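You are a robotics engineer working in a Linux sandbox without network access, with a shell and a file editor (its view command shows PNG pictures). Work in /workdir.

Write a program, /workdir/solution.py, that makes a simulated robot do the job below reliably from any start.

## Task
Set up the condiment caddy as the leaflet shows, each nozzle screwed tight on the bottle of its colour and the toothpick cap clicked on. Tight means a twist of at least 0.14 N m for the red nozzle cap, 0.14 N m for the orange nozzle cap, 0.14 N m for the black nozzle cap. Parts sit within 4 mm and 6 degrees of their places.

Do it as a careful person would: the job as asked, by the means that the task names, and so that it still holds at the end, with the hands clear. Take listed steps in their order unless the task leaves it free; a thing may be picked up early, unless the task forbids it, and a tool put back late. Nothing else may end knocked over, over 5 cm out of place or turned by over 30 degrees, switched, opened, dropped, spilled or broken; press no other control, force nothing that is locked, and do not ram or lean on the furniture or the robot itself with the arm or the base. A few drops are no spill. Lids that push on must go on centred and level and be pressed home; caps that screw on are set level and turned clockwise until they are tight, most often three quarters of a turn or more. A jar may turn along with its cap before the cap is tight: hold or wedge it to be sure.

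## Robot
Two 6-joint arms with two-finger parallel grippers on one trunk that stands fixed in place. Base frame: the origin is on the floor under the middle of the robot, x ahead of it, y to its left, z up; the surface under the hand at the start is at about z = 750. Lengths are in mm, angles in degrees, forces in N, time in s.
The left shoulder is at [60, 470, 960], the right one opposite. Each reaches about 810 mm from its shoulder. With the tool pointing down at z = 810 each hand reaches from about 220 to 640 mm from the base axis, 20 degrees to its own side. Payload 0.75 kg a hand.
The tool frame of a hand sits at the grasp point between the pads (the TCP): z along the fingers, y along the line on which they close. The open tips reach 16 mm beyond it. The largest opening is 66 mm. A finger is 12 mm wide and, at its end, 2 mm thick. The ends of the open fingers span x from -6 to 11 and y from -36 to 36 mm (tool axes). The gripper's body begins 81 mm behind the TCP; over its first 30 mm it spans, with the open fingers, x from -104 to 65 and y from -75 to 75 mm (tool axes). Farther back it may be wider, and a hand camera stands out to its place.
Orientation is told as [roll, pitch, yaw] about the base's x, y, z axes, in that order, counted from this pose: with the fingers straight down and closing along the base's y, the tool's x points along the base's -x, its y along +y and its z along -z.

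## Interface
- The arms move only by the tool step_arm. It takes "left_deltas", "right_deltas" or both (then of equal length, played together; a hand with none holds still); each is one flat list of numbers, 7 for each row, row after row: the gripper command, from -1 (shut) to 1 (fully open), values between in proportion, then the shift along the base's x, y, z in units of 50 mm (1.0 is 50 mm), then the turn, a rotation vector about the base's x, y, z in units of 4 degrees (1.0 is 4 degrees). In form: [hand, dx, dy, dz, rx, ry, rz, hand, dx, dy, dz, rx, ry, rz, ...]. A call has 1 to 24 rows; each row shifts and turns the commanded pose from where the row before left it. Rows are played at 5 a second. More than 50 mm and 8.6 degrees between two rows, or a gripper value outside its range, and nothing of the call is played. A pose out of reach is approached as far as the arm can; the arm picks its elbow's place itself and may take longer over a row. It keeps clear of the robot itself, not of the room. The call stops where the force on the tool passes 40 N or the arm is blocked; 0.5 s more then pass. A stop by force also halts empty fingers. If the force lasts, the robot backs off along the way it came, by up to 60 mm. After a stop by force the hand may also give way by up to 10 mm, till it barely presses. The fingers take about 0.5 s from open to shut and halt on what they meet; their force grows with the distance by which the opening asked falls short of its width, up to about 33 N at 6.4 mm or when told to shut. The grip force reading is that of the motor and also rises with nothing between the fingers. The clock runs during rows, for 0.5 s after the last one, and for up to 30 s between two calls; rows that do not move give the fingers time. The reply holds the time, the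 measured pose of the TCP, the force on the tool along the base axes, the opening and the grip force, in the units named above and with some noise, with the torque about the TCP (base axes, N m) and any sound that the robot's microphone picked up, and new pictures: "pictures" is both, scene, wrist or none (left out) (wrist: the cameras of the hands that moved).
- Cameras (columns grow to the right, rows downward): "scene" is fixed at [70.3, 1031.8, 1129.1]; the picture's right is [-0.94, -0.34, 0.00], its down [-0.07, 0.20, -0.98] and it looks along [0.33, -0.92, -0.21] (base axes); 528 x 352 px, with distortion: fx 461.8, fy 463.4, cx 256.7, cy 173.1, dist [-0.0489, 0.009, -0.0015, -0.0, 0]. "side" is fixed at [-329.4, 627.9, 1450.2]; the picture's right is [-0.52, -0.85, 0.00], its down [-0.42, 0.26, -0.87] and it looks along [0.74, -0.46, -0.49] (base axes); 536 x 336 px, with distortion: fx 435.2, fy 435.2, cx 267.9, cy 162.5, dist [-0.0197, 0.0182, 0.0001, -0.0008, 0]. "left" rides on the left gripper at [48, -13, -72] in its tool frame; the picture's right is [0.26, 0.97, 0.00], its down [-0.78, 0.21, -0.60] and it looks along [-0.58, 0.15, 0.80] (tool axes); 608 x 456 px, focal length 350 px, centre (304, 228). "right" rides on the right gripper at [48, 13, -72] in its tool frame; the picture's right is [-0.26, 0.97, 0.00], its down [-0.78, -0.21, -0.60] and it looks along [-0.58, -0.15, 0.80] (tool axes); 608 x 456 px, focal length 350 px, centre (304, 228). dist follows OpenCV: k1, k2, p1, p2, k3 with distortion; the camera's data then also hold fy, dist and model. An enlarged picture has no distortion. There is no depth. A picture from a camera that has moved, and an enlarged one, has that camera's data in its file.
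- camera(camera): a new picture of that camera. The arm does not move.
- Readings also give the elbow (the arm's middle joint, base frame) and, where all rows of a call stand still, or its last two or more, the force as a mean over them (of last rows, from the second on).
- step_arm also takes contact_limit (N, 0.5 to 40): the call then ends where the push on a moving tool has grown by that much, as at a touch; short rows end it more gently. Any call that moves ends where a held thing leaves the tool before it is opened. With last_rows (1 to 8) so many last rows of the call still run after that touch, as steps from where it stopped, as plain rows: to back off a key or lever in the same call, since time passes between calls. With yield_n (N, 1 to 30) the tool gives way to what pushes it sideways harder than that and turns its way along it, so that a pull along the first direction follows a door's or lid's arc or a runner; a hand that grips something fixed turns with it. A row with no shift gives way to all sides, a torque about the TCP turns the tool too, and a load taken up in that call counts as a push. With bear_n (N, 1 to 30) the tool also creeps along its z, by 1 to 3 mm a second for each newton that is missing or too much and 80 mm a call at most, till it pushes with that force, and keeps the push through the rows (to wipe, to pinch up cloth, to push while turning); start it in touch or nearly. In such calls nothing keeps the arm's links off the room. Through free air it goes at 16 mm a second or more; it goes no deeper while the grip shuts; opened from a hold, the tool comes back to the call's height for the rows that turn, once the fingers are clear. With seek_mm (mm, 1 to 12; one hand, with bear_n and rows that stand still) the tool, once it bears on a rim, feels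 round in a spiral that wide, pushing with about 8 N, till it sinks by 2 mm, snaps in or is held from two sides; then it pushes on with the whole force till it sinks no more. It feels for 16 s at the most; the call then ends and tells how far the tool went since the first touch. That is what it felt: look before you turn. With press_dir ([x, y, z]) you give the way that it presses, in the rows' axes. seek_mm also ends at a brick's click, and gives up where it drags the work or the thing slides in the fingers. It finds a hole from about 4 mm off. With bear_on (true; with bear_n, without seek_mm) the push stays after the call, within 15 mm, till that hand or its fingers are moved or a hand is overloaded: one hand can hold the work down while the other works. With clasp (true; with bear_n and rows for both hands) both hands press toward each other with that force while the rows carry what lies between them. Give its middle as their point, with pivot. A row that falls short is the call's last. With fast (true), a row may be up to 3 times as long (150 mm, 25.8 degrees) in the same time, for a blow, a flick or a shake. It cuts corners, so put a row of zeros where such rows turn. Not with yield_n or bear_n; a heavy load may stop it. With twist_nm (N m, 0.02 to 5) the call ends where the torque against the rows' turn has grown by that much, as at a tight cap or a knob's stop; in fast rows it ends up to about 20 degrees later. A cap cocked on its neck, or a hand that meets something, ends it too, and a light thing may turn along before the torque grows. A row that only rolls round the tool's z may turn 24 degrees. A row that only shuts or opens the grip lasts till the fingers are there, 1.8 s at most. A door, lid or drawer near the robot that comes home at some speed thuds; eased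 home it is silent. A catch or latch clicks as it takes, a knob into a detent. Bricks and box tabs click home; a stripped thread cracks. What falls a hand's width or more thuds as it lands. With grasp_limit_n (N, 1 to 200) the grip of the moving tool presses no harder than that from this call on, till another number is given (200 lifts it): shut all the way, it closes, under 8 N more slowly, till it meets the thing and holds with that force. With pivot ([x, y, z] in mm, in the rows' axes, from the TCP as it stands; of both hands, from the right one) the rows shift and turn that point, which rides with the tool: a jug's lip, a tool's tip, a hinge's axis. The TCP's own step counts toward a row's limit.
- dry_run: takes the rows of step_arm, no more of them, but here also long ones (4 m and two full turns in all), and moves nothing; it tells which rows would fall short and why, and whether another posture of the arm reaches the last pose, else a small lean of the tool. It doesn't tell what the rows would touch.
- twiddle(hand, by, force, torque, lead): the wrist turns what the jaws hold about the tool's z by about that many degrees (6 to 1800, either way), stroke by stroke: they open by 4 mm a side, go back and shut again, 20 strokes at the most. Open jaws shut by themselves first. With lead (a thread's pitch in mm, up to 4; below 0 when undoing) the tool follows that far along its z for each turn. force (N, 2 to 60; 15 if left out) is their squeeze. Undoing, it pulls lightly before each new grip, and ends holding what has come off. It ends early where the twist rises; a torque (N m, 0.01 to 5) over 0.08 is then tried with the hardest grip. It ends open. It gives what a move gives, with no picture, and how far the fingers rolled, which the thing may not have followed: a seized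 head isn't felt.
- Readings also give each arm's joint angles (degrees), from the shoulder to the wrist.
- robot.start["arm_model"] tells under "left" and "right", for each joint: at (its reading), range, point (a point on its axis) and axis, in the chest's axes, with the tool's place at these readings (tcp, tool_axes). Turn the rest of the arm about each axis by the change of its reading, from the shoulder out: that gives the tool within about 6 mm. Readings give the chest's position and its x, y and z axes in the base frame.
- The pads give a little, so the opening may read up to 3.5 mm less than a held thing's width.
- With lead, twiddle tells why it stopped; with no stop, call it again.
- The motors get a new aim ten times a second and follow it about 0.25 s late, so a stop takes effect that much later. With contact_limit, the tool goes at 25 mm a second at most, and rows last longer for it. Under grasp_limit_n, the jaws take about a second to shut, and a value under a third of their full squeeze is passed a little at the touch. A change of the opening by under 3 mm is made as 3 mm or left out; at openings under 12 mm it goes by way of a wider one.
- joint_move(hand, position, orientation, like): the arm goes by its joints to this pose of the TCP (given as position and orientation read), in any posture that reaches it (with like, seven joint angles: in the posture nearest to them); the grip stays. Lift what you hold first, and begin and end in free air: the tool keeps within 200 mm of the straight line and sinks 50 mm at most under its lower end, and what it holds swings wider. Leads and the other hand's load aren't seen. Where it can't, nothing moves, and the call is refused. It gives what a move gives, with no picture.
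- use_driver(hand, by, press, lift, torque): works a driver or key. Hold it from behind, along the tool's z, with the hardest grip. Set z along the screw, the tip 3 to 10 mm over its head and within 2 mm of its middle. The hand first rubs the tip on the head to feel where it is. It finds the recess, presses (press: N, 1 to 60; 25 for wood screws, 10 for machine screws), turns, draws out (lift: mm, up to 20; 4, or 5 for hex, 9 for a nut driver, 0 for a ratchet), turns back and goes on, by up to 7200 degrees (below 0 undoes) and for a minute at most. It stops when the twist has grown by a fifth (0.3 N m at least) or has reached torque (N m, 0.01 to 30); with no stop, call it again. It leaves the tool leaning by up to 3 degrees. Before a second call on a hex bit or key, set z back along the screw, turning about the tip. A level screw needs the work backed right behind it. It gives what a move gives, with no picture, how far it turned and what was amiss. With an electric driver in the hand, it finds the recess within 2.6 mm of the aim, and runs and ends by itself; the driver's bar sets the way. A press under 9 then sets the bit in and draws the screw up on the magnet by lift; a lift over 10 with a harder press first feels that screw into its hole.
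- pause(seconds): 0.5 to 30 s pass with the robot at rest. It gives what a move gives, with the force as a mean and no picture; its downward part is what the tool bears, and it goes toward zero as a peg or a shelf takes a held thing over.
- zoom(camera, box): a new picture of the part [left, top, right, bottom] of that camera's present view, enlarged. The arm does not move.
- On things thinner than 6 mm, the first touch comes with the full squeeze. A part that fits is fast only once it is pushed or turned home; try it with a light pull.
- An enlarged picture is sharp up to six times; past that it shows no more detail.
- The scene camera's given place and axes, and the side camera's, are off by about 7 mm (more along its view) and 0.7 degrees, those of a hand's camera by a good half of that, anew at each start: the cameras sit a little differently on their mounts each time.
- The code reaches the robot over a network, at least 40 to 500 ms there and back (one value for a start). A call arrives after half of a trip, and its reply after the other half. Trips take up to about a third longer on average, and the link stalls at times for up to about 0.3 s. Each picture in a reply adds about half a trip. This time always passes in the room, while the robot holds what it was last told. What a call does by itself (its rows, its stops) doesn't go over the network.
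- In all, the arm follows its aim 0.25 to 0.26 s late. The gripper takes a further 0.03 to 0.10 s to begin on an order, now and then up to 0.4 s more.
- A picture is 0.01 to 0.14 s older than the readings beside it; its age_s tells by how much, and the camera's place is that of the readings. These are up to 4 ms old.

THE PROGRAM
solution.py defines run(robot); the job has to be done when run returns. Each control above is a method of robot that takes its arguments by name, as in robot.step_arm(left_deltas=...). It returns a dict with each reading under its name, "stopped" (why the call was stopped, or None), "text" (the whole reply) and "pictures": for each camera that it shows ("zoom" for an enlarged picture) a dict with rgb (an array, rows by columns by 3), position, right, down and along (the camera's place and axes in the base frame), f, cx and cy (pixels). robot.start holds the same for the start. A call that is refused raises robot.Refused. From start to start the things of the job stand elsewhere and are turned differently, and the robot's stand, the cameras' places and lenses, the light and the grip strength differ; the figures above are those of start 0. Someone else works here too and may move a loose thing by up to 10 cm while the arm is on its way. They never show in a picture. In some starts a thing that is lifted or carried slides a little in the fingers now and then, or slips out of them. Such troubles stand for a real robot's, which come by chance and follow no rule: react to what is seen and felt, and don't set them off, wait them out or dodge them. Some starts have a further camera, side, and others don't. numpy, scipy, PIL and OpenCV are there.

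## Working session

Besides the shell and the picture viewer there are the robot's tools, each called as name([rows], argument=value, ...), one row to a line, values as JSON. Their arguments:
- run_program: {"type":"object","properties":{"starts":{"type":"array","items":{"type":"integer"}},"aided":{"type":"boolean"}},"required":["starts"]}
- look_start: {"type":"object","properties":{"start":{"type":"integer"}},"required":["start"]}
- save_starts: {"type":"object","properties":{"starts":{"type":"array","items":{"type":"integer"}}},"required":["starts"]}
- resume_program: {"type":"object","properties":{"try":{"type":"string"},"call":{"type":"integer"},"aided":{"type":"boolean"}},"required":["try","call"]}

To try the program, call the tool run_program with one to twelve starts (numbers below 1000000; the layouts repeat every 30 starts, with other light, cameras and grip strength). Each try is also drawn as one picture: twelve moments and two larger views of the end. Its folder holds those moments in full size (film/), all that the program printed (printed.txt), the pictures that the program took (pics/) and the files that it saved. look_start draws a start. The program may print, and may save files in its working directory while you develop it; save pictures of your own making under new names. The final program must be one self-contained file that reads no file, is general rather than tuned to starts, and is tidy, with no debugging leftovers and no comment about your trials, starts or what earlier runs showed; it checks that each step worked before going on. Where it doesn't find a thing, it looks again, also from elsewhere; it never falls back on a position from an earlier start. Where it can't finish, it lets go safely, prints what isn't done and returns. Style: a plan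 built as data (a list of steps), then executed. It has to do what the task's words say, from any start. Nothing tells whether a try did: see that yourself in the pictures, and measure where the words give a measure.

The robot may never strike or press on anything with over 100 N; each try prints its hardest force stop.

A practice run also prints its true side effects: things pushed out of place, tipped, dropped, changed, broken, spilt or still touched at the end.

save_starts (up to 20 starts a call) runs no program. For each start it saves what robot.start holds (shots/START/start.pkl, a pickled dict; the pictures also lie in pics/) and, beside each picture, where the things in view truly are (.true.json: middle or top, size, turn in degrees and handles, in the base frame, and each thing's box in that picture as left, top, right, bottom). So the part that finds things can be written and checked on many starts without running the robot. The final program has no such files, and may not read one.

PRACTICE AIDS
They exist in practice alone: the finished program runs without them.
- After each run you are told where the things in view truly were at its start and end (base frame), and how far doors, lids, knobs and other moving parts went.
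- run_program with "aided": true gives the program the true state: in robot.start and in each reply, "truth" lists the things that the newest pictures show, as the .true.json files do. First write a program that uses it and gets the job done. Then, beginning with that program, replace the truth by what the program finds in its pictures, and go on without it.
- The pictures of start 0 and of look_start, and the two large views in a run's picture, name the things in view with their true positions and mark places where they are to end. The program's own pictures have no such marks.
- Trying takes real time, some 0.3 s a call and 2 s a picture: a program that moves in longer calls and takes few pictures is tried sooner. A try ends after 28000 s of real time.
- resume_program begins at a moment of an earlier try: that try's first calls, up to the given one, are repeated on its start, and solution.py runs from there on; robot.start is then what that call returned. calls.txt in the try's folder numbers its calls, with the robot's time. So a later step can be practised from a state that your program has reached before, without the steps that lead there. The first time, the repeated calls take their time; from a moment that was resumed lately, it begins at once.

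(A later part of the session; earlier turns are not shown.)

```bash
cd /workdir && cat src/40_edges.py src/45_find.py
```

```text
# ---------------------------------------------------------------- fitting shapes to pictures

class View:
    """A picture with its camera's pose and the things that stand in front of the camera."""

    def __init__(self, picture, camera, screens=(), gain=1.0):
        self.rgb = picture["rgb"]
        self.gain = gain
        self.image = cv2.GaussianBlur(self.rgb.astype(np.float32), (0, 0), 0.7)
        self.focal = picture["f"]
        self.centre = np.array([picture["cx"], picture["cy"]]) - 0.5
        self.size = np.array(self.rgb.shape[1::-1])
        self.camera = camera
        self.screens = list(screens)

    def project(self, points):
        """Pixels and depths of points in the base frame."""
        local = (points - self.camera[:3, 3]) @ self.camera[:3, :3]
        depth = local[..., 2]
        return self.centre + self.focal * local[..., :2] / np.maximum(depth, 1)[..., None], depth

    def inside(self, pixels, margin=3):
        return ((pixels > margin) & (pixels < self.size - 1 - margin)).all(axis=-1)

    def clear(self, points, others=()):
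        """Which points neither the hand nor the other things hide."""
        seen = np.ones(len(points), bool)
        for shape, T in itertools.chain(self.screens, others):
            back = inverse(T)
            seen &= ~shape.hides(apply(back, points), apply(back, self.camera[:3, 3]), -0.8)
        return seen

    def blanked(self, mask, placed):
        for shape, T in placed:
            for solid in shape.solids:
                pixels, depth = self.project(apply(T, solid))
                if depth.max() > 20:
                    outline = cv2.convexHull(np.clip(pixels, -9000, 9000).astype(np.int32))
                    cv2.fillConvexPoly(mask, outline, 0)
                    cv2.polylines(mask, [outline], True, 0, 6)
        return mask

    def window(self):
        """Ones where the picture shows more than the hand's own fingers."""
        return self.blanked(np.pad(np.ones(self.size[::-1] - 4, np.uint8), 2), self.screens)

    def without(self, placed):
        """The same view with known things left out of its window."""
        view = copy.copy(self)
        view.window = self.blanked(self.window.copy(), placed)
        return view

    def lines(self):
        """From 0 to 1: how clearly a thin bright line runs by each pixel."""
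        light = np.log(self.image[..., 2] + 20)
        ridge = cv2.dilate(cv2.morphologyEx(light, cv2.MORPH_TOPHAT, np.ones((7, 7))), np.ones((3, 3)))
        return ridge ** 2 / (ridge ** 2 + 0.06)

    def colours(self, points, image=None):
        """The colours at a grid of points, and which of these are in view."""
        pixels, depth = self.project(points)
        seen = (lookup(self.window, pixels) > 0) & (depth > 20)
        return lookup(self.image, pixels) * self.gain if image is None else lookup(image, pixels), seen


def lookup(image, pixels):
    pixels = pixels.astype(np.float32)
    return cv2.remap(image, pixels[..., 0], pixels[..., 1], cv2.INTER_LINEAR,
                     borderMode=cv2.BORDER_REPLICATE)


@dataclass
class Contour:
    """The lines of a shape that a view should show, as points."""
    points: np.ndarray
    pixels: np.ndarray
    across: np.ndarray
    slope: np.ndarray
    weight: np.ndarray
    outer: np.ndarray


def contour(view, shape, T, others=(), most=350):
    eye = apply(inverse(T), view.camera[:3, 3])
    rays = unit(eye - shape.points)
    left, right = (shape.left * rays).sum(1), (shape.right * rays).sum(1)
    outer = left * right < 0
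    index = np.flatnonzero(outer | (shape.sharp & (left > 0.08) & (right > 0.08)))
    pixels, depth = view.project(apply(T, shape.points[index]))
    index = index[view.inside(pixels) & (depth > 20)]
    index = index[~shape.hides(shape.points[index], eye, 0.15)]
    index = index[view.clear(apply(T, shape.points[index]), others)]
    thinning = max(1.0, len(index) / most)
    index = index[np.arange(0, len(index) - 0.5, thinning).astype(int)]
    points = apply(T, shape.points[index])
    pixels, depth = view.project(points)
    step = view.project(points + 0.01 * shape.tangents[index] @ T[:3, :3].T)[0] - pixels
    across = unit(step[:, ::-1] * [-1, 1])
    sideways = -(across * (pixels - view.centre)).sum(1)
    gradient = np.c_[across * view.focal, sideways] / depth[:, None] @ view.camera[:3, :3].T
    slope = np.c_[gradient, np.cross(points - apply(T, shape.middle), gradient)]
    weight = np.minimum(1, 100 * norm(step) * thinning / 5)
    return Contour(shape.points[index], pixels, across, slope, weight, outer[index])


def edges_across(view, lines, reach, count=6):
    """Offsets and strengths of the clearest edges that run beside each point of a contour."""
    offsets = np.arange(-reach - 1.5, reach + 1.6, 0.5)
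    along = lines.across[:, None, ::-1] * [-1, 1]
    grid = lines.pixels[:, None] + offsets[None, :, None] * lines.across[:, None]
    before, middle, after = (lookup(view.image, grid + s * along) for s in (-1.3, 0, 1.3))
    values = (before + middle + after) / 3
    change = values[:, 2:] - values[:, :-2]
    size = np.sqrt((change ** 2).sum(2) + 3 * change.var(axis=2) * 3)
    lengthwise = norm(after - before)[:, 1:-1] / 2.6
    light = values[:, 1:-1].mean(2) + 40
    a, b, c = size[:, :-2], size[:, 1:-1], size[:, 2:]
    contrast = np.maximum(b - 1.5 * lengthwise[:, 1:-1], 0) / light[:, 1:-1]
    strength = contrast ** 2 / (contrast ** 2 + 0.07 ** 2) * (1 + np.minimum(contrast, 0.3)) / 1.3
    strength *= (b > a) & (b >= c) & view.inside(grid[:, 2:-2], 1)
    place = offsets[2:-2] + 0.25 * (a - c) / np.minimum(a - 2 * b + c, -1e-6)
    best = np.argsort(-strength, axis=1)[:, :count]
    return np.take_along_axis(place, best, 1), np.take_along_axis(strength, best, 1)


@dataclass
class Fit:
    """support: the share of the expected lines that was found; amount: how much was expected."""
    pose: np.ndarray
    support: float = 0.0
    amount: float = 0.0
    information: np.ndarray = field(default_factory=lambda: np.zeros((6, 6)))


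def freedom(xy, z=0.0, lean=0.0, yaw=0.0):
    """How far a pose may be off: shifts and turns along the base's axes."""
    return np.diag([xy, xy, z, lean, lean, yaw])


def search(slope, weight, places, strengths, rounds=6, count=500):
    """The change of pose, in units of its spread, that puts most lines on edges."""
    size = slope.shape[1]
    crowd = np.vstack([np.zeros(size), RANDOM.normal(size=(count, size))])
    reach = norm(slope)
    for level in range(rounds):
        scale = 0.35 * 0.6 ** level
        width = np.maximum(scale * reach, 0.8)[:, None]
        ticks = np.linspace(-1, 1, 161) * (3 * reach[:, None] + 3)
        table = (strengths[:, None] * np.exp(
            -0.5 * ((ticks[..., None] - places[:, None]) / width[..., None]) ** 2)).max(axis=2)
        column = np.clip(np.rint(80 + 80 * (crowd @ slope.T) / ticks[:, -1]), 0, 160).astype(int)
        score = table[np.arange(len(slope)), column] @ weight / weight.sum()
        order = np.argsort(0.004 * (crowd ** 2).sum(1) - score)
        best = crowd[order[:40]]
        parents = best[RANDOM.integers(40, size=count)]
        spread = scale * RANDOM.uniform(0.2, 1.2, (count, 1))
        crowd = np.vstack([best, parents + spread * RANDOM.normal(size=(count, size))])
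    return crowd[0]


def fit(views, shape, T, spread, others=(), passes=(1.0, 0.25, 0.0, 0.0), blur=0.25, worth=np.inf):
    """Moves a shape, within the given spread, until its lines lie on the pictures' edges.

    worth: as how many independent measurements a picture counts at the most
    """
    spread = spread[:, norm(spread.T) > 0]
    total, result = np.zeros(spread.shape[1]), Fit(T)
    for share in passes:
        found = [(view, contour(view, shape, T, others)) for view in views]
        found = [(view, lines) for view, lines in found if len(lines.weight) > 5]
        if not found:
            return Fit(T)
        slope = np.vstack([lines.slope for _, lines in found])
        weight = np.concatenate([lines.weight * np.where(lines.outer, 1, 0.6) for _, lines in found])
        moved = slope @ spread
        reach = np.clip(np.ceil(2.5 * share * np.percentile(norm(moved), 80)), 4, 60)
        places, strengths = (np.vstack(part) for part in
                             zip(*[edges_across(view, lines, reach) for view, lines in found]))
        change = np.zeros_like(total)
        if share:
            change = share * search(moved * share, weight, places, strengths)
        noise = np.hypot(0.45, blur * norm(slope[:, :3]))
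        for width in (2.5, 1.8, 1.3, 1.0, 1.0):
            miss = (places - (moved @ change)[:, None]) / noise[:, None]
            match = strengths * np.exp(-0.5 * (miss / (1.3 * width)) ** 2)
            k = match.argmax(axis=1)[:, None]
            match, miss = (np.take_along_axis(x, k, 1)[:, 0] for x in (match, miss))
            trust = weight * match / noise ** 2 * min(1, worth * len(found) / weight.sum())
            change += np.linalg.solve(moved.T @ (moved * trust[:, None]) + np.eye(len(total)),
                                      moved.T @ (trust * miss * noise) - total - change)
        total += change
        step = spread @ change
        T = shifted(turned(T, rot(step[3:]), apply(T, shape.middle)), step[:3])
        result = Fit(T, weight @ match / weight.sum(), weight.sum(),
                     slope.T @ (slope * trust[:, None]))
    return result


# ---------------------------------------------------------------- finding things

TABLE_COLOUR = np.array([125, 95, 66])
COLOURS = {  # in shade, in bright light, and how closely the hue keeps to that
    "wood": ((88, 59, 33), (200, 160, 155), 0.08), "beech": ((160, 117, 62), (220, 184, 134), 0.06),
    "pale": ((135, 130, 100), (255, 255, 245), 0.07), "grey": ((34, 31, 27), (218, 222, 223), 0.06),
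    "relish": ((70, 84, 28), (125, 140, 90), 0.09), "teal": ((37, 67, 52), (116, 196, 160), 0.13),
    "green": ((17, 40, 19), (97, 167, 108), 0.16), "sky": ((53, 62, 66), (173, 217, 242), 0.09),
    "blue": ((24, 31, 53), (89, 139, 236), 0.18), "brown": ((32, 20, 14), (130, 62, 24), 0.065),
    "red": ((54, 8, 1), (243, 91, 75), 0.17), "orange": ((73, 28, 1), (255, 160, 66), 0.18),
    "black": ((17, 9, 4), (50, 46, 44), 0.1), "paper": ((110, 98, 76), (200, 204, 215), 0.05)}
CELL = 4.0
TABLE_SIZE = np.array([700, 1004])


def likeness(rgb, colour):
    """From 0 to 1: how well balanced pixels match a colour, in whatever light."""
    dark, bright, hue = COLOURS[colour]
    axes = np.float32([[1 / hue, 0, 1.6], [-1 / hue, -1 / hue, 1.6], [0, 1 / hue, 1.6]])
    dark, bright, shade = (np.log(np.float32(x) + 8) @ axes for x in (dark, bright, rgb))
    shade, track = shade - dark, bright - dark
    shade -= np.clip(shade @ track / (track @ track), 0, 1)[..., None] * track
    return np.exp(-np.einsum("...i,...i", shade, shade) / 4)


def vote(views, points, colour, others=None):
    """The share of the views that show a colour at each of a grid of points, and their number."""
    total, count = np.zeros(points.shape[:2]), np.zeros(points.shape[:2])
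    for view in views:
        rgb, seen = view.colours(points, view.lines if colour == "line" else None)
        if others is not None:
            seen &= view.clear(points[0], others)
        total[seen] += rgb[seen] if colour == "line" else likeness(rgb[seen], colour)
        count += seen
    return total / (count + 0.6), count


def table_grid(low, high, z=0.0):
    xs, ys = (np.arange(a, b, CELL) for a, b in zip(low, high))
    return np.stack([*np.meshgrid(xs, ys), np.full((len(ys), len(xs)), TABLE + z)], -1)


def outskirts(thing, T):
    """Points on the table around a thing."""
    points = apply(T, thing.shape.corners)
    points = points[points[:, 2] < points[:, 2].min() + 45]
    ways = ring(0, 1)[::6] @ rz(heading(T[:3, 0])).T
    return (points[(points @ ways.T).argmax(axis=0)] + 16 * ways) * (1 - UP)


def proposals(views, thing, rests, area, allowed, count=12):
    """The poses on the table at which the views best show a thing's colours."""
    grid, found = table_grid(*area), []

    @functools.cache
    def layer(colour, z):
        return np.float32(vote(views, grid + z * UP, colour)[0])

    def share(colour, points):
        return sum(cv2.warpAffine(
            layer(colour, 6 * round(z / 6)), np.array([[1, 0, -x / CELL], [0, 1, -y / CELL]]),
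            grid.shape[1::-1], flags=cv2.INTER_NEAREST) for x, y, z in points) / len(points)

    for rest in rests:
        period = thing.period if rest[2, 2] > 0.99 else 2 * np.pi
        step = np.clip(12 / thing.shape.radius, 4 * DEG, 15 * DEG)
        yaws = np.arange(-35 * DEG, 35 * DEG, step) if thing.shape is LEAFLET else np.arange(0, period or step, step)
        for yaw in yaws:
            T = pose(rz(yaw)) @ rest
            around = outskirts(thing, T)
            score = allowed * np.sqrt(share("wood", around))
            for colour, points in thing.paint.items():
                points = apply(T, points)
                contrast = share(colour, points) - 0.6 * share(colour, around + np.median(points[:, 2]) * UP)
                score *= np.maximum(contrast, 0.01) ** (1 / len(thing.paint))
            for _ in range(3):
                _, peak, _, (column, row) = cv2.minMaxLoc(score)
                found.append((peak, shifted(T, grid[row, column])))
                cv2.circle(score, (column, row), 6, 0, -1)
    chosen = []
    for peak, T in sorted(found, key=lambda item: -item[0]):
        ends = apply(T, [thing.shape.low, thing.shape.high] if thing.period else
                     [thing.shape.low * UP, thing.shape.high * UP])
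        if len(chosen) < count and peak > 0.4 * (chosen[0][0] if chosen else 0.1) and all(
                norm(ends - old).max() > 0.35 * thing.shape.radius for _, _, old in chosen):
            chosen.append((peak, T, ends))
    return [T for _, T, _ in chosen]


def painted(views, thing, T, others):
    """How well the views show a thing's colours at a pose, and what share of it they can see."""
    votes = [vote(views, apply(T, points)[None], colour, others) for colour, points in thing.paint.items()]
    return (np.mean([(share * (count + 0.6)).sum() / (count.sum() + 0.5) for share, count in votes]),
            np.mean([count.mean() for _, count in votes]))


def clearest(views, thing, T, others, count):
    """The views that show most of a thing, from different sides."""
    points, chosen = apply(T, thing.shape.skin), []
    merit = {}
    for view in views:
        pixels, depth = view.project(points)
        seen = view.inside(pixels) & (depth > 20)
        if seen.any():
            merit[view] = view.clear(points[seen], others).sum() / np.sqrt(depth[seen].mean())
    while merit and len(chosen) < count:
        chosen.append(max(merit, key=merit.get))
        del merit[chosen[-1]]
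        for view in merit:
            apart = angle(*(v.camera[:3, 3] - points.mean(axis=0) for v in (view, chosen[-1])))
            merit[view] *= min(1, 0.6 + apart)
    return chosen


def loose(thing, T, xy, yaw):
    """The freedom of a thing that rests on something level."""
    return freedom(xy, 0, 0, yaw if thing.period or abs(T[2, 2]) < 0.99 else 0)


def best_supported(rig, views, thing, poses, reach=5.0):
    """The pose, near one of these, that the views bear out best, with its merit from 0 to 1."""
    others, best = rig.placed([thing]), (0.0, None)
    for T in poses:
        spread = loose(thing, T, reach, np.clip(2 * reach / thing.shape.radius, 3 * DEG, 18 * DEG))
        found = fit(clearest(views, thing, T, others, 4), thing.shape, T, spread, others, blur=0.6)
        merit = found.support * np.sqrt(painted(views, thing, found.pose, others)[0])
        best = max(best, (merit, found.pose), key=lambda item: item[0])
        if merit > 0.5:
            break
    return best


def detect(rig, views, thing, rests, area=None):
    """Searches the table, or a part of it, for a thing."""
    area = rig.table if area is None else area
    grid = table_grid(*area)
    cells = grid.reshape(-1, 3)
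    allowed = (rig.inside_table(cells) > 0) & (
        rig.obstacles(but=[thing]).gaps(cells + 14 * UP, floor=False) > 8)
    unexplained = [view.without(rig.placed([thing])) for view in views]
    poses = proposals(unexplained, thing, rests, area, np.float32(allowed).reshape(grid.shape[:2]))
    return best_supported(rig, views, thing, poses, max(5, thing.shape.radius / 18))


def table_corners(views):
    """The near right and the far left corner of the table."""
    grid = table_grid((120, -720), (700, 620))

    def edges(axis):
        total, count, step = 0, 0, 2.5 * np.eye(3)[axis]
        for view in views:
            (a, seen), (b, _) = view.colours(grid + step), view.colours(grid - step)
            change = norm(cv2.blur(np.log((a + 8) / (b + 8)), (15, 1) if axis else (1, 15)))
            total, count = total + seen * change ** 2 / (change ** 2 + 0.04), count + seen
        return cv2.blur(total / (count + 0.5), (1, 3) if axis else (3, 1))

    width = round(TABLE_SIZE[1] / CELL)
    sides = edges(1)[:, 25:].mean(axis=1)
    rows = np.arange(width) + (sides[:-width] + sides[width:]).argmax()
    wood = vote(views, grid[rows], "wood")[0].mean(axis=0)
    front = edges(0)[rows].mean(axis=0) + np.convolve(wood, np.repeat([1, 0, -1], [12, 1, 12]) / 20, "same")
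    corner = grid[rows[0], 12 + front[12:70].argmax(), :2]
    return corner, corner + TABLE_SIZE
```

```bash
cd /workdir && cat src/60_calibrate.py; ls runs | tail -20
```

```text
# ---------------------------------------------------------------- calibrating on the caddy

ERROR_SPREAD = np.r_[np.array([1.5, 1.5, 2, 3, 3, 3]) * DEG, [3] * 3, [0.4 * DEG] * 3,
                     [3] * 3, [0.8 * DEG] * 3]


def tool_axes(azimuth, tilt, lean=0.0, spin=0.0):
    """The tool pointing down, then tipped outward along an azimuth."""
    return rz(azimuth) @ ry(-tilt) @ rx(lean) @ TOOL_DOWN @ rz(spin)


def aimed(arm, target, distance, axes):
    """Joint angles that show a point a little above the middle of the hand's picture."""
    ray = axes @ arm.mount[:3, :3] @ unit(np.array([0, -0.18, 1]))
    return arm.joints(pose(axes, target - distance * ray - axes @ arm.mount[:3, 3]))


def viewpoints(rig, arm, target, distances, count, wide=1.0, room=30):
    """Random clear postures from which the hand's camera is turned to a point."""
    obstacles, found = rig.obstacles(arm), []
    outward = heading(target - arm.shoulder)
    for _ in range(count * 15):
        axes = tool_axes(outward + wide * RANDOM.uniform(-60, 60) * DEG,
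                         RANDOM.uniform(-35, 35) * DEG, wide * RANDOM.uniform(-25, 25) * DEG)
        q = aimed(arm, target, RANDOM.uniform(*distances), axes)
        if q is not None and rig.gap(arm, q, obstacles, None, arm.load, arm.hold) > room:
            found.append(q)
            if len(found) == count:
                break
    return found


def park(rig, arm):
    """Moves an arm out of the other's way."""
    place = arm.shoulder + [270, -30 * arm.side, 110]
    q = arm.joints(pose(tool_axes(0, 0), place))
    if abs(q - arm.aim).max() > 2 * DEG:
        rig.travel(arm, q)


def caddy_candidates(view):
    """Poses at which the picture shows dark pockets in a bright top, laid out as the caddy's."""
    cell, half = 3.0, 56
    xs, ys = np.arange(120, 860, cell), np.arange(-520, 320, cell)
    plane = np.stack([*np.meshgrid(xs, ys), np.full((len(ys), len(xs)), TABLE + CADDY_TOP)], -1)
    light = np.log(lookup(view.image, view.project(plane)[0])[..., :2].sum(2) + 20)
    detail = np.clip(light - cv2.GaussianBlur(light, (0, 0), 6), -0.25, 0.25)
    drawn = np.zeros((2 * half + 1,) * 2, np.float32)
    for x, y, *size in [(0, 0, 135, 80, 0), *POCKETS.values()]:
        corners = ring(0, *size, x=x, y=y)[:, :2] / cell + half
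        cv2.fillPoly(drawn, [(corners * 8).astype(np.int32)], float(size[0] == 135), shift=3)
    drawn -= cv2.GaussianBlur(drawn, (0, 0), 4)
    found = []
    for yaw, scale in itertools.product(range(0, 360, 5), (0.94, 1, 1.06)):
        turn = cv2.getRotationMatrix2D((half, half), -yaw, scale)
        match = cv2.matchTemplate(detail, cv2.warpAffine(drawn, turn, drawn.shape), cv2.TM_CCORR)
        _, score, _, (column, row) = cv2.minMaxLoc(match)
        top = plane[row + half, column + half]
        top = top + (top - view.camera[:3, 3]) * (1 / scale - 1)
        found.append((score / scale, pose(rz(yaw * DEG), top - CADDY_TOP * UP)))
    return [T for _, T in sorted(found, key=lambda item: -item[0])[:5]]


def sight_caddy(view, guess, spread):
    """The caddy's pose as one picture alone shows it."""
    best = fit([view], CADDY, guess, spread) if guess is not None else Fit(None)
    if best.support < 0.5:
        best = max([best] + [fit([view], CADDY, T, freedom(5, 9, 2.5 * DEG, 2.5 * DEG))
                             for T in caddy_candidates(view)], key=lambda found: found.support)
    if best.support > 0.25:
        best = fit([view], CADDY, best.pose, freedom(3, 4, DEG, DEG), passes=(0.4, 0, 0), blur=0)
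    return best


def adjust(rig, sightings, state):
    """Finds the caddy's place and both arms' errors from what the cameras saw of the caddy."""
    spread = np.r_[500, 500, 10, ERROR_SPREAD, ERROR_SPREAD]

    def adopt(x):
        rig.things["caddy"].pose = pose(rz(x[2]), (x[0], x[1], TABLE))
        for arm, errors in zip(rig.arms, x[3:].reshape(2, -1)):
            arm.set_errors(errors)

    def residuals(scaled):
        adopt(scaled * spread)
        caddy, out = rig.things["caddy"].pose, [scaled]
        for arm, q, seen, weights in sightings:
            T = arm.tool(q) @ arm.mount @ seen
            miss = weights @ np.r_[apply(T, CADDY.middle) - apply(caddy, CADDY.middle),
                                   rotvec(T[:3, :3] @ caddy[:3, :3].T)]
            out.append(miss / (1 + miss @ miss / 30) ** 0.25)
        return np.concatenate(out)

    state = least_squares(residuals, state / spread, max_nfev=12).x * spread
    adopt(state)
    return state


def calibrate(rig, count=8):
    """Looks at the caddy from many sides with each hand; returns the views."""
    caddy, sightings, shots, state = rig.things["caddy"], [], [], None
    floor = np.diag([0.25] * 3 + [0.05 * DEG] * 3) ** 2
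    for arm in rig.arms[::-1]:
        park(rig, rig.other(arm))
        used = []
        for _ in range(2 * count):
            if caddy.pose is None:
                target = np.array([490, -100, TABLE]) + RANDOM.normal(0, 8, 3) * len(shots) * (1 - UP)
                choices = viewpoints(rig, arm, target, (400, 460), 20, 0.4)
                q = max(choices, key=lambda q: -(arm.tool(q) @ arm.mount)[2, 2])
            else:
                choices = viewpoints(rig, arm, caddy.middle, (240, 400), 40, min(1, 0.4 + len(used) / 3))
                q = max(choices, key=lambda q: min(
                    norm((q - old) * [2, 1.5, 1.5, 1, 1, 0.6]) for old in used or [-q]))
            rig.travel(arm, q)
            rig.send(arm, [arm.command] * 2)
            view = rig.snap(arm)
            q = arm.joints(view.camera @ inverse(arm.mount))
            q = arm.q if q is None else q
            shots.append((arm, q, view))
            doubt = 1 / (1 + len(used))
            seen = sight_caddy(view, caddy.pose, freedom(14, 10, 2.5 * DEG, 2.5 * DEG) * doubt)
            if seen.support < 0.4:
                continue
            used.append(q)
            weights = np.linalg.cholesky(np.linalg.inv(
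                4 * np.linalg.inv(seen.information + 1e-6 * np.eye(6)) + floor)).T
            sightings.append((arm, q, inverse(view.camera) @ seen.pose, weights))
            if state is None:
                state = np.r_[seen.pose[:2, 3], heading(seen.pose[:3, 0]), np.zeros(36)]
            state = adjust(rig, sightings, state)
            if len(used) == count:
                break
        if len(used) < 4:
            raise Trouble("the caddy is not to be seen")
    for arm, q, view in shots:
        view.camera, view.screens = arm.tool(q) @ arm.mount, arm.fingers(arm.tool(q), arm.opening)
    for arm in rig.arms:
        around = [view.colours(apply(caddy.pose, ring(0, 170))[None]) for by, _, view in shots if by is arm]
        arm.gain *= TABLE_COLOUR / np.median(np.vstack([rgb[seen] for rgb, seen in around]), axis=0)
    return [view for _, _, view in shots]


018_start28
018_start3
018_start7
019_start0
019_start12
019_start3
019_start5
020_start12
020_start5
021_start0
021_start12
021_start28
021_start5
022_start5
023_start0
023_start12
023_start13
023_start28
023_start3
023_start5
```

```bash
cd /workdir && grep -v "joints allow" runs/023_start0/log.txt | awk '/PLAN chopsticks/{f=1} f' | cut -c1-190 | head -130
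```

```text
 126   180  PLAN chopsticks 2.5 R tilt 70 z125 x0 op 50 at [ 327. -173.  763.] seat R tilt 70 z125 x0 op 39 at [ 542. -143.  761.] 2s
 131   194  v033 chopsticks 0.45/56 d [ 0.9 -0.2 -0.8] [-0. -0. -0.] err [ 0.9 -0.2 -0.8]
 134   197  v034 chopsticks 0.41/65 d [ 0.2  0.5 -1.7] [-0.  -0.  -0.1] err [ 1.1  0.3 -1.7]
 135   199  settled [-1.   0.5 -0.3]
 136   201  shut chopsticks miss [-1.4 -0.8 -2.1] F [4.0, 7.9, 6.9] M [-0.28, 0.19, -0.1] op 30.0
 138   202  v035 chopsticks 0.45/66 d [-0.8  1.3 -3.7] [ 1.9  0.2 -0.4] err [-1.5  0.3 -7.5]
 138   202  ONWARD chopsticks seat R tilt 68 z125 x0 op 44 at [ 542. -143.  761.] 1.9 0s
 142   214  watch [-240.  116.  132.] 0.2s
 144   214   v036,037 chopsticks 0.42/153 d [-0.2  0.5 -0.1] [-1.6 -0.5 -0. ] err [-3.5  8.7  1.8]
 144   214   v036,037 cup 0.82/20 d [-0.  -0.4  0. ] [0. 0. 0.] err [-0.4  0.   0. ]
 144   214  lined [ 2.3 97.9  2.5] true off seat [ -4.4 -12.5  96.1] tilt 3.0 yaw -105.0
 145   216  settled [-0.5  1.8 -1.1]
 147   221   wiggled 1.5 h 88.4 miss [ 0.4  3.2 -0.3] F [12.3, 4.0, 8.0] M [-0.18, -0.03, 0.07] op 30.0
 148   225   wiggled 2.5 h 88.2 miss [-1.3  2.4 -0.3] F [14.5, 3.9, 3.8] M [-0.08, 0.03, 0.24] op 30.0
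 149   229   wiggled 3.5 h 88.3 miss [-0.7  2.3  0.1] F [6.1, 1.0, 2.4] M [0.08, 0.08, 0.13] op 30.0
 149   229  lowered 79 False h 88.3 miss [-0.7  2.3  0.1] F [6.1, 1.0, 2.4] M [0.08, 0.08, 0.13] op 30.0
 151   229   v038,039 chopsticks 0.40/155 d [0.3 1.2 0. ] [-0.6 -0.5 -0. ] err [-3.  10.6  1.3]
 151   229   v038,039 cup 0.71/14 d [ 2.  -2.9  0.5] [ 0.   0.1 -0. ] err [ 0.5 -1.9 -0.5]
 151   229  lined [ 3.6 88.3  0.5] true off seat [ -4.5 -10.9  86. ] tilt 3.0 yaw -103.1
 154   231   v040,041 chopsticks 0.40/157 d [ 0.1 -0.2 -0.3] [-0.3 -0.  -0. ] err [-3.5 10.4  1.2]
 154   231   v040,041 cup 0.79/18 d [0.4 0.7 0. ] [-0.  0.  0.] err [ 0.  -0.2  0. ]
 154   231  lined [  1.4 102.2   0.3] true off seat [ -2.7 -13.7 101.1] tilt 2.0 yaw -103.0
 155   234  settled [ 0.1 -0.5  1. ]
 157   239   wiggled 1.5 h 88.7 miss [0.2 0.2 0.1] F [3.2, 0.4, 4.2] M [-0.1, -0.04, 0.04] op 30.0
 158   243   wiggled 2.5 h 88.3 miss [-0.4 -0.5 -0.3] F [8.5, 1.7, 2.3] M [0.05, -0.13, 0.09] op 30.0
 159   247   wiggled 3.5 h 88.6 miss [-0.6  0.7  0.2] F [16.6, 2.3, 2.3] M [0.04, 0.05, 0.22] op 30.0
 159   247  lowered 79 False h 88.6 miss [-0.6  0.7  0.2] F [16.6, 2.3, 2.3] M [0.04, 0.05, 0.22] op 30.0
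 161   247   v042,043 chopsticks 0.40/156 d [-0.1  0.4  0.8] [-0.9 -0.2  0. ] err [-3.  11.2  2.4]
 161   247   v042,043 cup 0.75/19 d [ 0.5 -0.2  0.1] [ 0.  0. -0.] err [ 0.1 -1.2  0.1]
 161   247  lined [ 1.3 89.4  0.9] true off seat [ -4.4 -15.8  87.1] tilt 3.0 yaw -103.0
 164   249   v044,045 chopsticks 0.40/158 d [ 0.1 -0.  -1. ] [-0.8 -0.2  0. ] err [-3.5 11.3  1.6]
 164   249   v044,045 cup 0.78/18 d [ 0.1  0.4 -0. ] [-0.  0.  0.] err [-0.3 -0.5 -0. ]
 164   249  lined [  1.2 104.6   0.9] true off seat [ -3.1 -16.8 103.1] tilt 2.0 yaw -103.0
 165   252  settled [-0.6  0.9  1.9]
 167   257   wiggled 1.5 h 88.6 miss [-0.7  0.6 -0.4] F [-1.5, 0.2, 4.1] M [0.0, -0.1, -0.03] op 30.0
 168   261   wiggled 2.5 h 88.6 miss [-0.7  0.9 -0.1] F [9.0, 2.6, 2.9] M [0.17, 0.0, 0.16] op 30.0
 169   265   wiggled 3.5 h 88.7 miss [-2.1  0.9  0.2] F [6.3, 1.1, 0.6] M [0.16, 0.1, 0.16] op 30.0
 169   265  lowered 79 False h 88.7 miss [-2.1  0.9  0.2] F [6.3, 1.1, 0.6] M [0.16, 0.1, 0.16] op 30.0
 171   265   v046,047 chopsticks 0.38/155 d [-0.   0.3  0.6] [ 0.2 -0.1  0. ] err [-3.5 11.2  2.3]
 171   265   v046,047 cup 0.75/18 d [ 0. -0. -0.] [ 0.  0. -0.] err [-0.4 -1.  -0. ]
 171   265  lined [ 2.4 89.3  0.1] true off seat [ -4.9 -13.7  87.1] tilt 2.0 yaw -103.0
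 174   267   v048,049 chopsticks 0.37/159 d [ 0.   0.4 -1. ] [-1.9 -0.1  0. ] err [-3.7 12.5  1.6]
 174   267   v048,049 cup 0.76/18 d [-0.1  0.6 -0. ] [-0.  0.  0.] err [-0.5 -0.4 -0. ]
 174   267  lined [  2.7 102.6   1.9] true off seat [ -4.  -14.1 101.1] tilt 2.0 yaw -103.0
 175   270  settled [0. 0. 3.]
 177   275   wiggled 1.5 h 88.7 miss [ 0.8 -0.8 -0.2] F [9.9, 0.9, 3.1] M [-0.03, -0.03, -0.02] op 30.0
 178   279   wiggled 2.5 h 88.6 miss [ 0.4 -1.3 -0. ] F [10.5, 2.5, 2.6] M [0.08, 0.01, 0.1] op 30.0
 179   283   wiggled 3.5 h 88.6 miss [-0.7 -1.6  0. ] F [2.5, 0.0, -1.2] M [0.15, 0.04, 0.15] op 30.0
 179   283  lowered 79 False h 88.6 miss [-0.7 -1.6  0. ] F [2.5, 0.0, -1.2] M [0.15, 0.04, 0.15] op 30.0
 181   283   v050,051 chopsticks 0.40/154 d [ 0.  -1.1  0.4] [ 0.6 -0.1  0. ] err [-3.8 11.2  1.9]
 181   283   v050,051 cup 0.79/19 d [ 0.4 -1.7  0.2] [ 0.  0. -0.] err [-0.1 -1.6  0.2]
 181   283  lined [ 2.9 88.9  0.6] true off seat [ -4.9 -15.5  86.9] tilt 1.0 yaw -103.0
 184   285   v052,053 chopsticks 0.39/158 d [ 0.2  0.1 -0.7] [-0.1 -0.   0. ] err [-3.6 11.7  1.3]
 184   285   v052,053 cup 0.80/18 d [-0.   0.3 -0. ] [-0.  0.  0.] err [-0.5 -0.7 -0. ]
 184   285  lined [  1.6 105.3   0.4] true off seat [ -3.2 -16.  104. ] tilt 1.0 yaw -103.0
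 185   288  settled [1.3 0.5 0.5]
 187   293   wiggled 1.5 h 88.4 miss [-0.3 -0.2 -0.1] F [-3.4, 0.1, 3.3] M [-0.01, -0.11, -0.1] op 30.0
 188   297   wiggled 2.5 h 88.5 miss [-0.3 -0.4  0. ] F [7.1, 2.4, 2.4] M [0.13, -0.04, 0.04] op 30.0
 189   301   wiggled 3.5 h 88.1 miss [-0.5  0.7 -0.4] F [12.3, 2.5, 1.4] M [0.14, -0.01, 0.19] op 30.0
 189   301  lowered 79 False h 88.1 miss [-0.5  0.7 -0.4] F [12.3, 2.5, 1.4] M [0.14, -0.01, 0.19] op 30.0
 191   301   v054,055 chopsticks 0.38/162 d [-0.2  3.2  0.1] [ 2.7 -0.  -0. ] err [-3.  14.9  1.2]
 191   301   v054,055 cup 0.62/6 d [-0.3 -0.5 -0. ] [-0.  0.  0.] err [-0.8 -1.5 -0. ]
 191   301  lined [ 3.9 88.3  2.8] true off seat [ -4.2 -15.1  87.1] tilt 2.0 yaw -102.0
 194   303   v056,057 chopsticks 0.39/154 d [ 0.2 -2.9  0.3] [-4.7 -0.2  0. ] err [-3.1 12.2  0.6]
 194   303   v056,057 cup 0.83/22 d [-0.   0.1 -0. ] [0. 0. 0.] err [-0.5 -0.8 -0. ]
 194   303  lined [  3.  105.    4.4] true off seat [ -6.7 -22.1 104.2] tilt 4.0 yaw -102.0
 195   306  settled [ 1.  -0.1  1.2]
 197   311   wiggled 1.5 h 88.8 miss [-0.2  0.9 -0.1] F [8.7, 1.5, 5.0] M [0.01, -0.02, 0.26] op 30.0
 198   315   wiggled 2.5 h 88.8 miss [0.2 0.8 0.1] F [6.5, 1.4, 2.5] M [0.19, -0.04, 0.0] op 30.0
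 199   319   wiggled 3.5 h 88.9 miss [-0.9  1.3  0.2] F [16.2, 2.8, 1.8] M [-0.04, 0.14, 0.26] op 30.0
 199   319  lowered 79 False h 88.9 miss [-0.9  1.3  0.2] F [16.2, 2.8, 1.8] M [-0.04, 0.14, 0.26] op 30.0
 201   319   v058,059 chopsticks 0.36/164 d [-0.2  2.9 -0.5] [3.4 0.  0. ] err [-3.4 15.1  1.3]
 201   319   v058,059 cup 0.56/5 d [-0.1 -0.4  0. ] [-0.  0.  0.] err [-0.6 -1.2  0. ]
 201   319  lined [ 4.1 88.4  2.9] true off seat [ -3.9 -13.4  87. ] tilt 1.0 yaw -103.0
 202   321  RECOVER the chopsticks does not go in
 203   322  ONWARD chopsticks seat R tilt 72 z125 x0 op 44 at [ 542. -143.  761.] 2.1 0s
 208   333  watch [-280.  103.  177.] 0.2s
 210   333   v060,061 chopsticks 0.38/159 d [ 0.2 -2.9  0.4] [-3.4 -0.1 -0. ] err [-3.7 11.8  0.6]
 210   333   v060,061 cup 0.82/23 d [0.2 0.2 0. ] [0. 0. 0.] err [-0.2 -0.6  0. ]
 210   333  lined [  3.5 104.8   3.6] true off seat [ -2.8 -22.9 104.2] tilt 4.0 yaw -103.0
 211   335  settled [ 1.3 -0.2  0.5]
 213   340   wiggled 1.5 h 88.5 miss [-1.8 -0.9 -0.3] F [6.2, 1.7, 3.4] M [-0.01, -0.07, -0.02] op 30.0
 214   344   wiggled 2.5 h 88.5 miss [-1.6 -0.6 -0. ] F [10.0, 1.9, 3.0] M [0.07, -0.06, 0.25] op 30.0
 215   348   wiggled 3.5 h 88.4 miss [-1.8 -0.7 -0.1] F [16.1, 2.9, 2.9] M [-0.03, 0.08, 0.2] op 30.0
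 215   348  lowered 79 False h 88.4 miss [-1.8 -0.7 -0.1] F [16.1, 2.9, 2.9] M [-0.03, 0.08, 0.2] op 30.0
 217   348   v062,063 chopsticks 0.38/159 d [-0.1 -0.2  3.4] [-0.1 -0.2  0.1] err [-3.2 12.4  4.8]
 217   348   v062,063 cup 0.79/20 d [-0.3 -0.1 -0.1] [0. 0. 0.] err [-0.5 -0.7 -0.1]
 217   348  lined [ 1.9 91.8  0.3] true off seat [ -5.6 -14.7  87. ] tilt 1.0 yaw -102.0
 220   350   v064,065 chopsticks 0.38/162 d [-0.1 -0.5  2.2] [ 0.  -0.   0.1] err [-3.  11.4  7.1]
 220   350   v064,065 cup 0.80/19 d [-0.1  0.  -0. ] [-0.  0. -0.] err [-0.6 -0.7 -0. ]
 220   350  lined [  1.7 106.1   0. ] true off seat [ -5.2 -13.8  99. ] tilt 1.0 yaw -102.0
 221   353  settled [0.8 0.5 1.4]
 223   358   wiggled 1.5 h 93.8 miss [-0.6  0.2 -0.5] F [-1.9, -0.3, 3.3] M [-0.02, -0.16, -0.06] op 28.9
 224   362   wiggled 2.5 h 94.0 miss [-0.8 -0.6  0.1] F [15.7, 3.3, 4.3] M [-0.01, -0.06, 0.12] op 28.9
 225   366   wiggled 3.5 h 94.1 miss [0.3 1.6 0.2] F [6.9, 1.3, 1.6] M [0.12, 0.05, 0.22] op 28.9
 225   366  lowered 79 False h 94.1 miss [0.3 1.6 0.2] F [6.9, 1.3, 1.6] M [0.12, 0.05, 0.22] op 28.9
 227   366   v066,067 chopsticks 0.42/158 d [-0.5  1.9  0.3] [-2.3 -0.1 -0.1] err [-4.7 15.5  7.4]
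 227   366   v066,067 cup 0.79/20 d [ 1.1 -0.9  0.2] [ 0.1  0.1 -0. ] err [ 0.6 -0.7  0.2]
 227   366  lined [ 4.7 94.3  2.7] true off seat [ -3.6 -17.6  87.1] tilt 3.0 yaw -108.0
 230   368   v068,069 chopsticks 0.47/160 d [ 0.1 -0.3  0.5] [-0.1  0.  -0. ] err [-5.2 15.3  8. ]
 230   368   v068,069 cup 0.81/20 d [-0.7  0.9 -0.1] [-0.  0.  0.] err [-0.1 -0.7 -0.1]
 230   368  lined [  2.7 108.2   0.3] true off seat [ -0.9 -19.3 100. ] tilt 0.0 yaw -108.0
 231   371  settled [ 1.2 -0.4  2.7]
 233   376   wiggled 1.5 h 95.7 miss [ 0.   1.3 -0.3] F [6.0, 1.8, 6.8] M [-0.06, -0.1, -0.12] op 28.9
 234   380   wiggled 2.5 h 95.4 miss [-0.3  0.5 -0.3] F [15.1, 3.1, 4.7] M [0.02, -0.13, 0.14] op 28.9
 235   384   wiggled 3.5 h 95.3 miss [-0.3  0.5  0. ] F [14.0, 3.2, 1.2] M [0.07, 0.04, 0.19] op 28.9
 235   384  lowered 79 False h 95.3 miss [-0.3  0.5  0. ] F [14.0, 3.2, 1.2] M [0.07, 0.04, 0.19] op 28.9
 237   384   v070,071 chopsticks 0.46/160 d [-0.1 -0.2  1.7] [-1.6 -0.1 -0. ] err [-5.4 15.5  9.9]
 237   384   v070,071 cup 0.76/20 d [ 0.6 -2.   0.1] [0.1 0.  0. ] err [ 0.5 -1.7  0.1]
 237   384  lined [ 2.7 96.8  1.8] true off seat [ -3.4 -19.1  87. ] tilt 2.0 yaw -108.0
 240   387   v072,073 chopsticks 0.49/163 d [-0.2  0.4  2.3] [-0. -0.  0.] err [-5.5 15.8 12.2]
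 240   387   v072,073 cup 0.80/20 d [-0.7  2.2 -0.2] [-0.  0. -0.] err [-0.2 -0.5 -0.2]
 240   387  lined [  1.8 108.4   0.4] true off seat [ -2.8 -18.5  96. ] tilt 0.0 yaw -108.0
 247   399  settled [1.1 4.2 7. ]
 249   404   wiggled 1.5 h 99.5 miss [-0.5  4.  -0.3] F [10.0, 2.1, 14.7] M [-0.13, 0.06, 0.15] op 28.5
 250   408   wiggled 2.5 h 99.4 miss [0.3 2.7 0. ] F [9.3, 1.7, 12.3] M [0.25, 0.13, 0.03] op 28.5
 251   412   wiggled 3.5 h 99.4 miss [-0.2  2.4  0.1] F [13.5, 3.1, 9.6] M [0.27, 0.2, 0.17] op 28.5
 251   412  lowered 79 False h 99.4 miss [-0.2  2.4  0.1] F [13.5, 3.1, 9.6] M [0.27, 0.2, 0.17] op 28.5
 253   412   v074,075 chopsticks 0.42/161 d [ 0.1 -0.7 -0.4] [-2.1 -0.1 -0.1] err [-5.1 16.1 11.7]
 253   412   v074,075 cup 0.46/19 d [ 1.6 -5.   0.5] [ 0.1  0.  -0. ] err [ 0.3 -3.5 -0.5]
 253   412  lined [ 1.6 98.8  2.6] true off seat [ -6.9 -16.8  85.6] tilt 2.0 yaw -110.1
 256   414   v076,077 chopsticks 0.45/162 d [ 0.   0.2 -0.7] [ 0.   0.  -0.1] err [-5.1 16.1 12.2]
 256   414   v076,077 cup 0.78/18 d [ 1.6 -2.8  0.3] [ 0.1  0.1 -0. ] err [ 1.3 -2.4 -0.7]
 256   414  lined [ 0.6 99.2  0.4] true off seat [ -3.3 -15.7  85.9] tilt 0.0 yaw -110.0
 263   425  settled [1.7 1.3 6.1]
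 265   430   wiggled 1.5 h 97.9 miss [-0.   1.1 -0.8] F [4.4, 1.4, 18.9] M [-0.15, 0.03, 0.17] op 28.5
 266   434   wiggled 2.5 h 98.0 miss [0.4 0.6 0.2] F [9.9, 1.4, 16.5] M [-0.04, 0.16, 0.23] op 28.5
 267   438   wiggled 3.5 h 97.9 miss [-0.9  0.9  0.2] F [9.4, 2.8, 13.7] M [0.26, 0.15, 0.14] op 28.5
 267   438  lowered 79 False h 97.9 miss [-0.9  0.9  0.2] F [9.4, 2.8, 13.7] M [0.26, 0.15, 0.14] op 28.5
 269   438   v078,079 chopsticks 0.44/159 d [-0.2 -0.3 -0.6] [-1.6 -0.7 -0.2] err [-6.  16.8 11.3]
```

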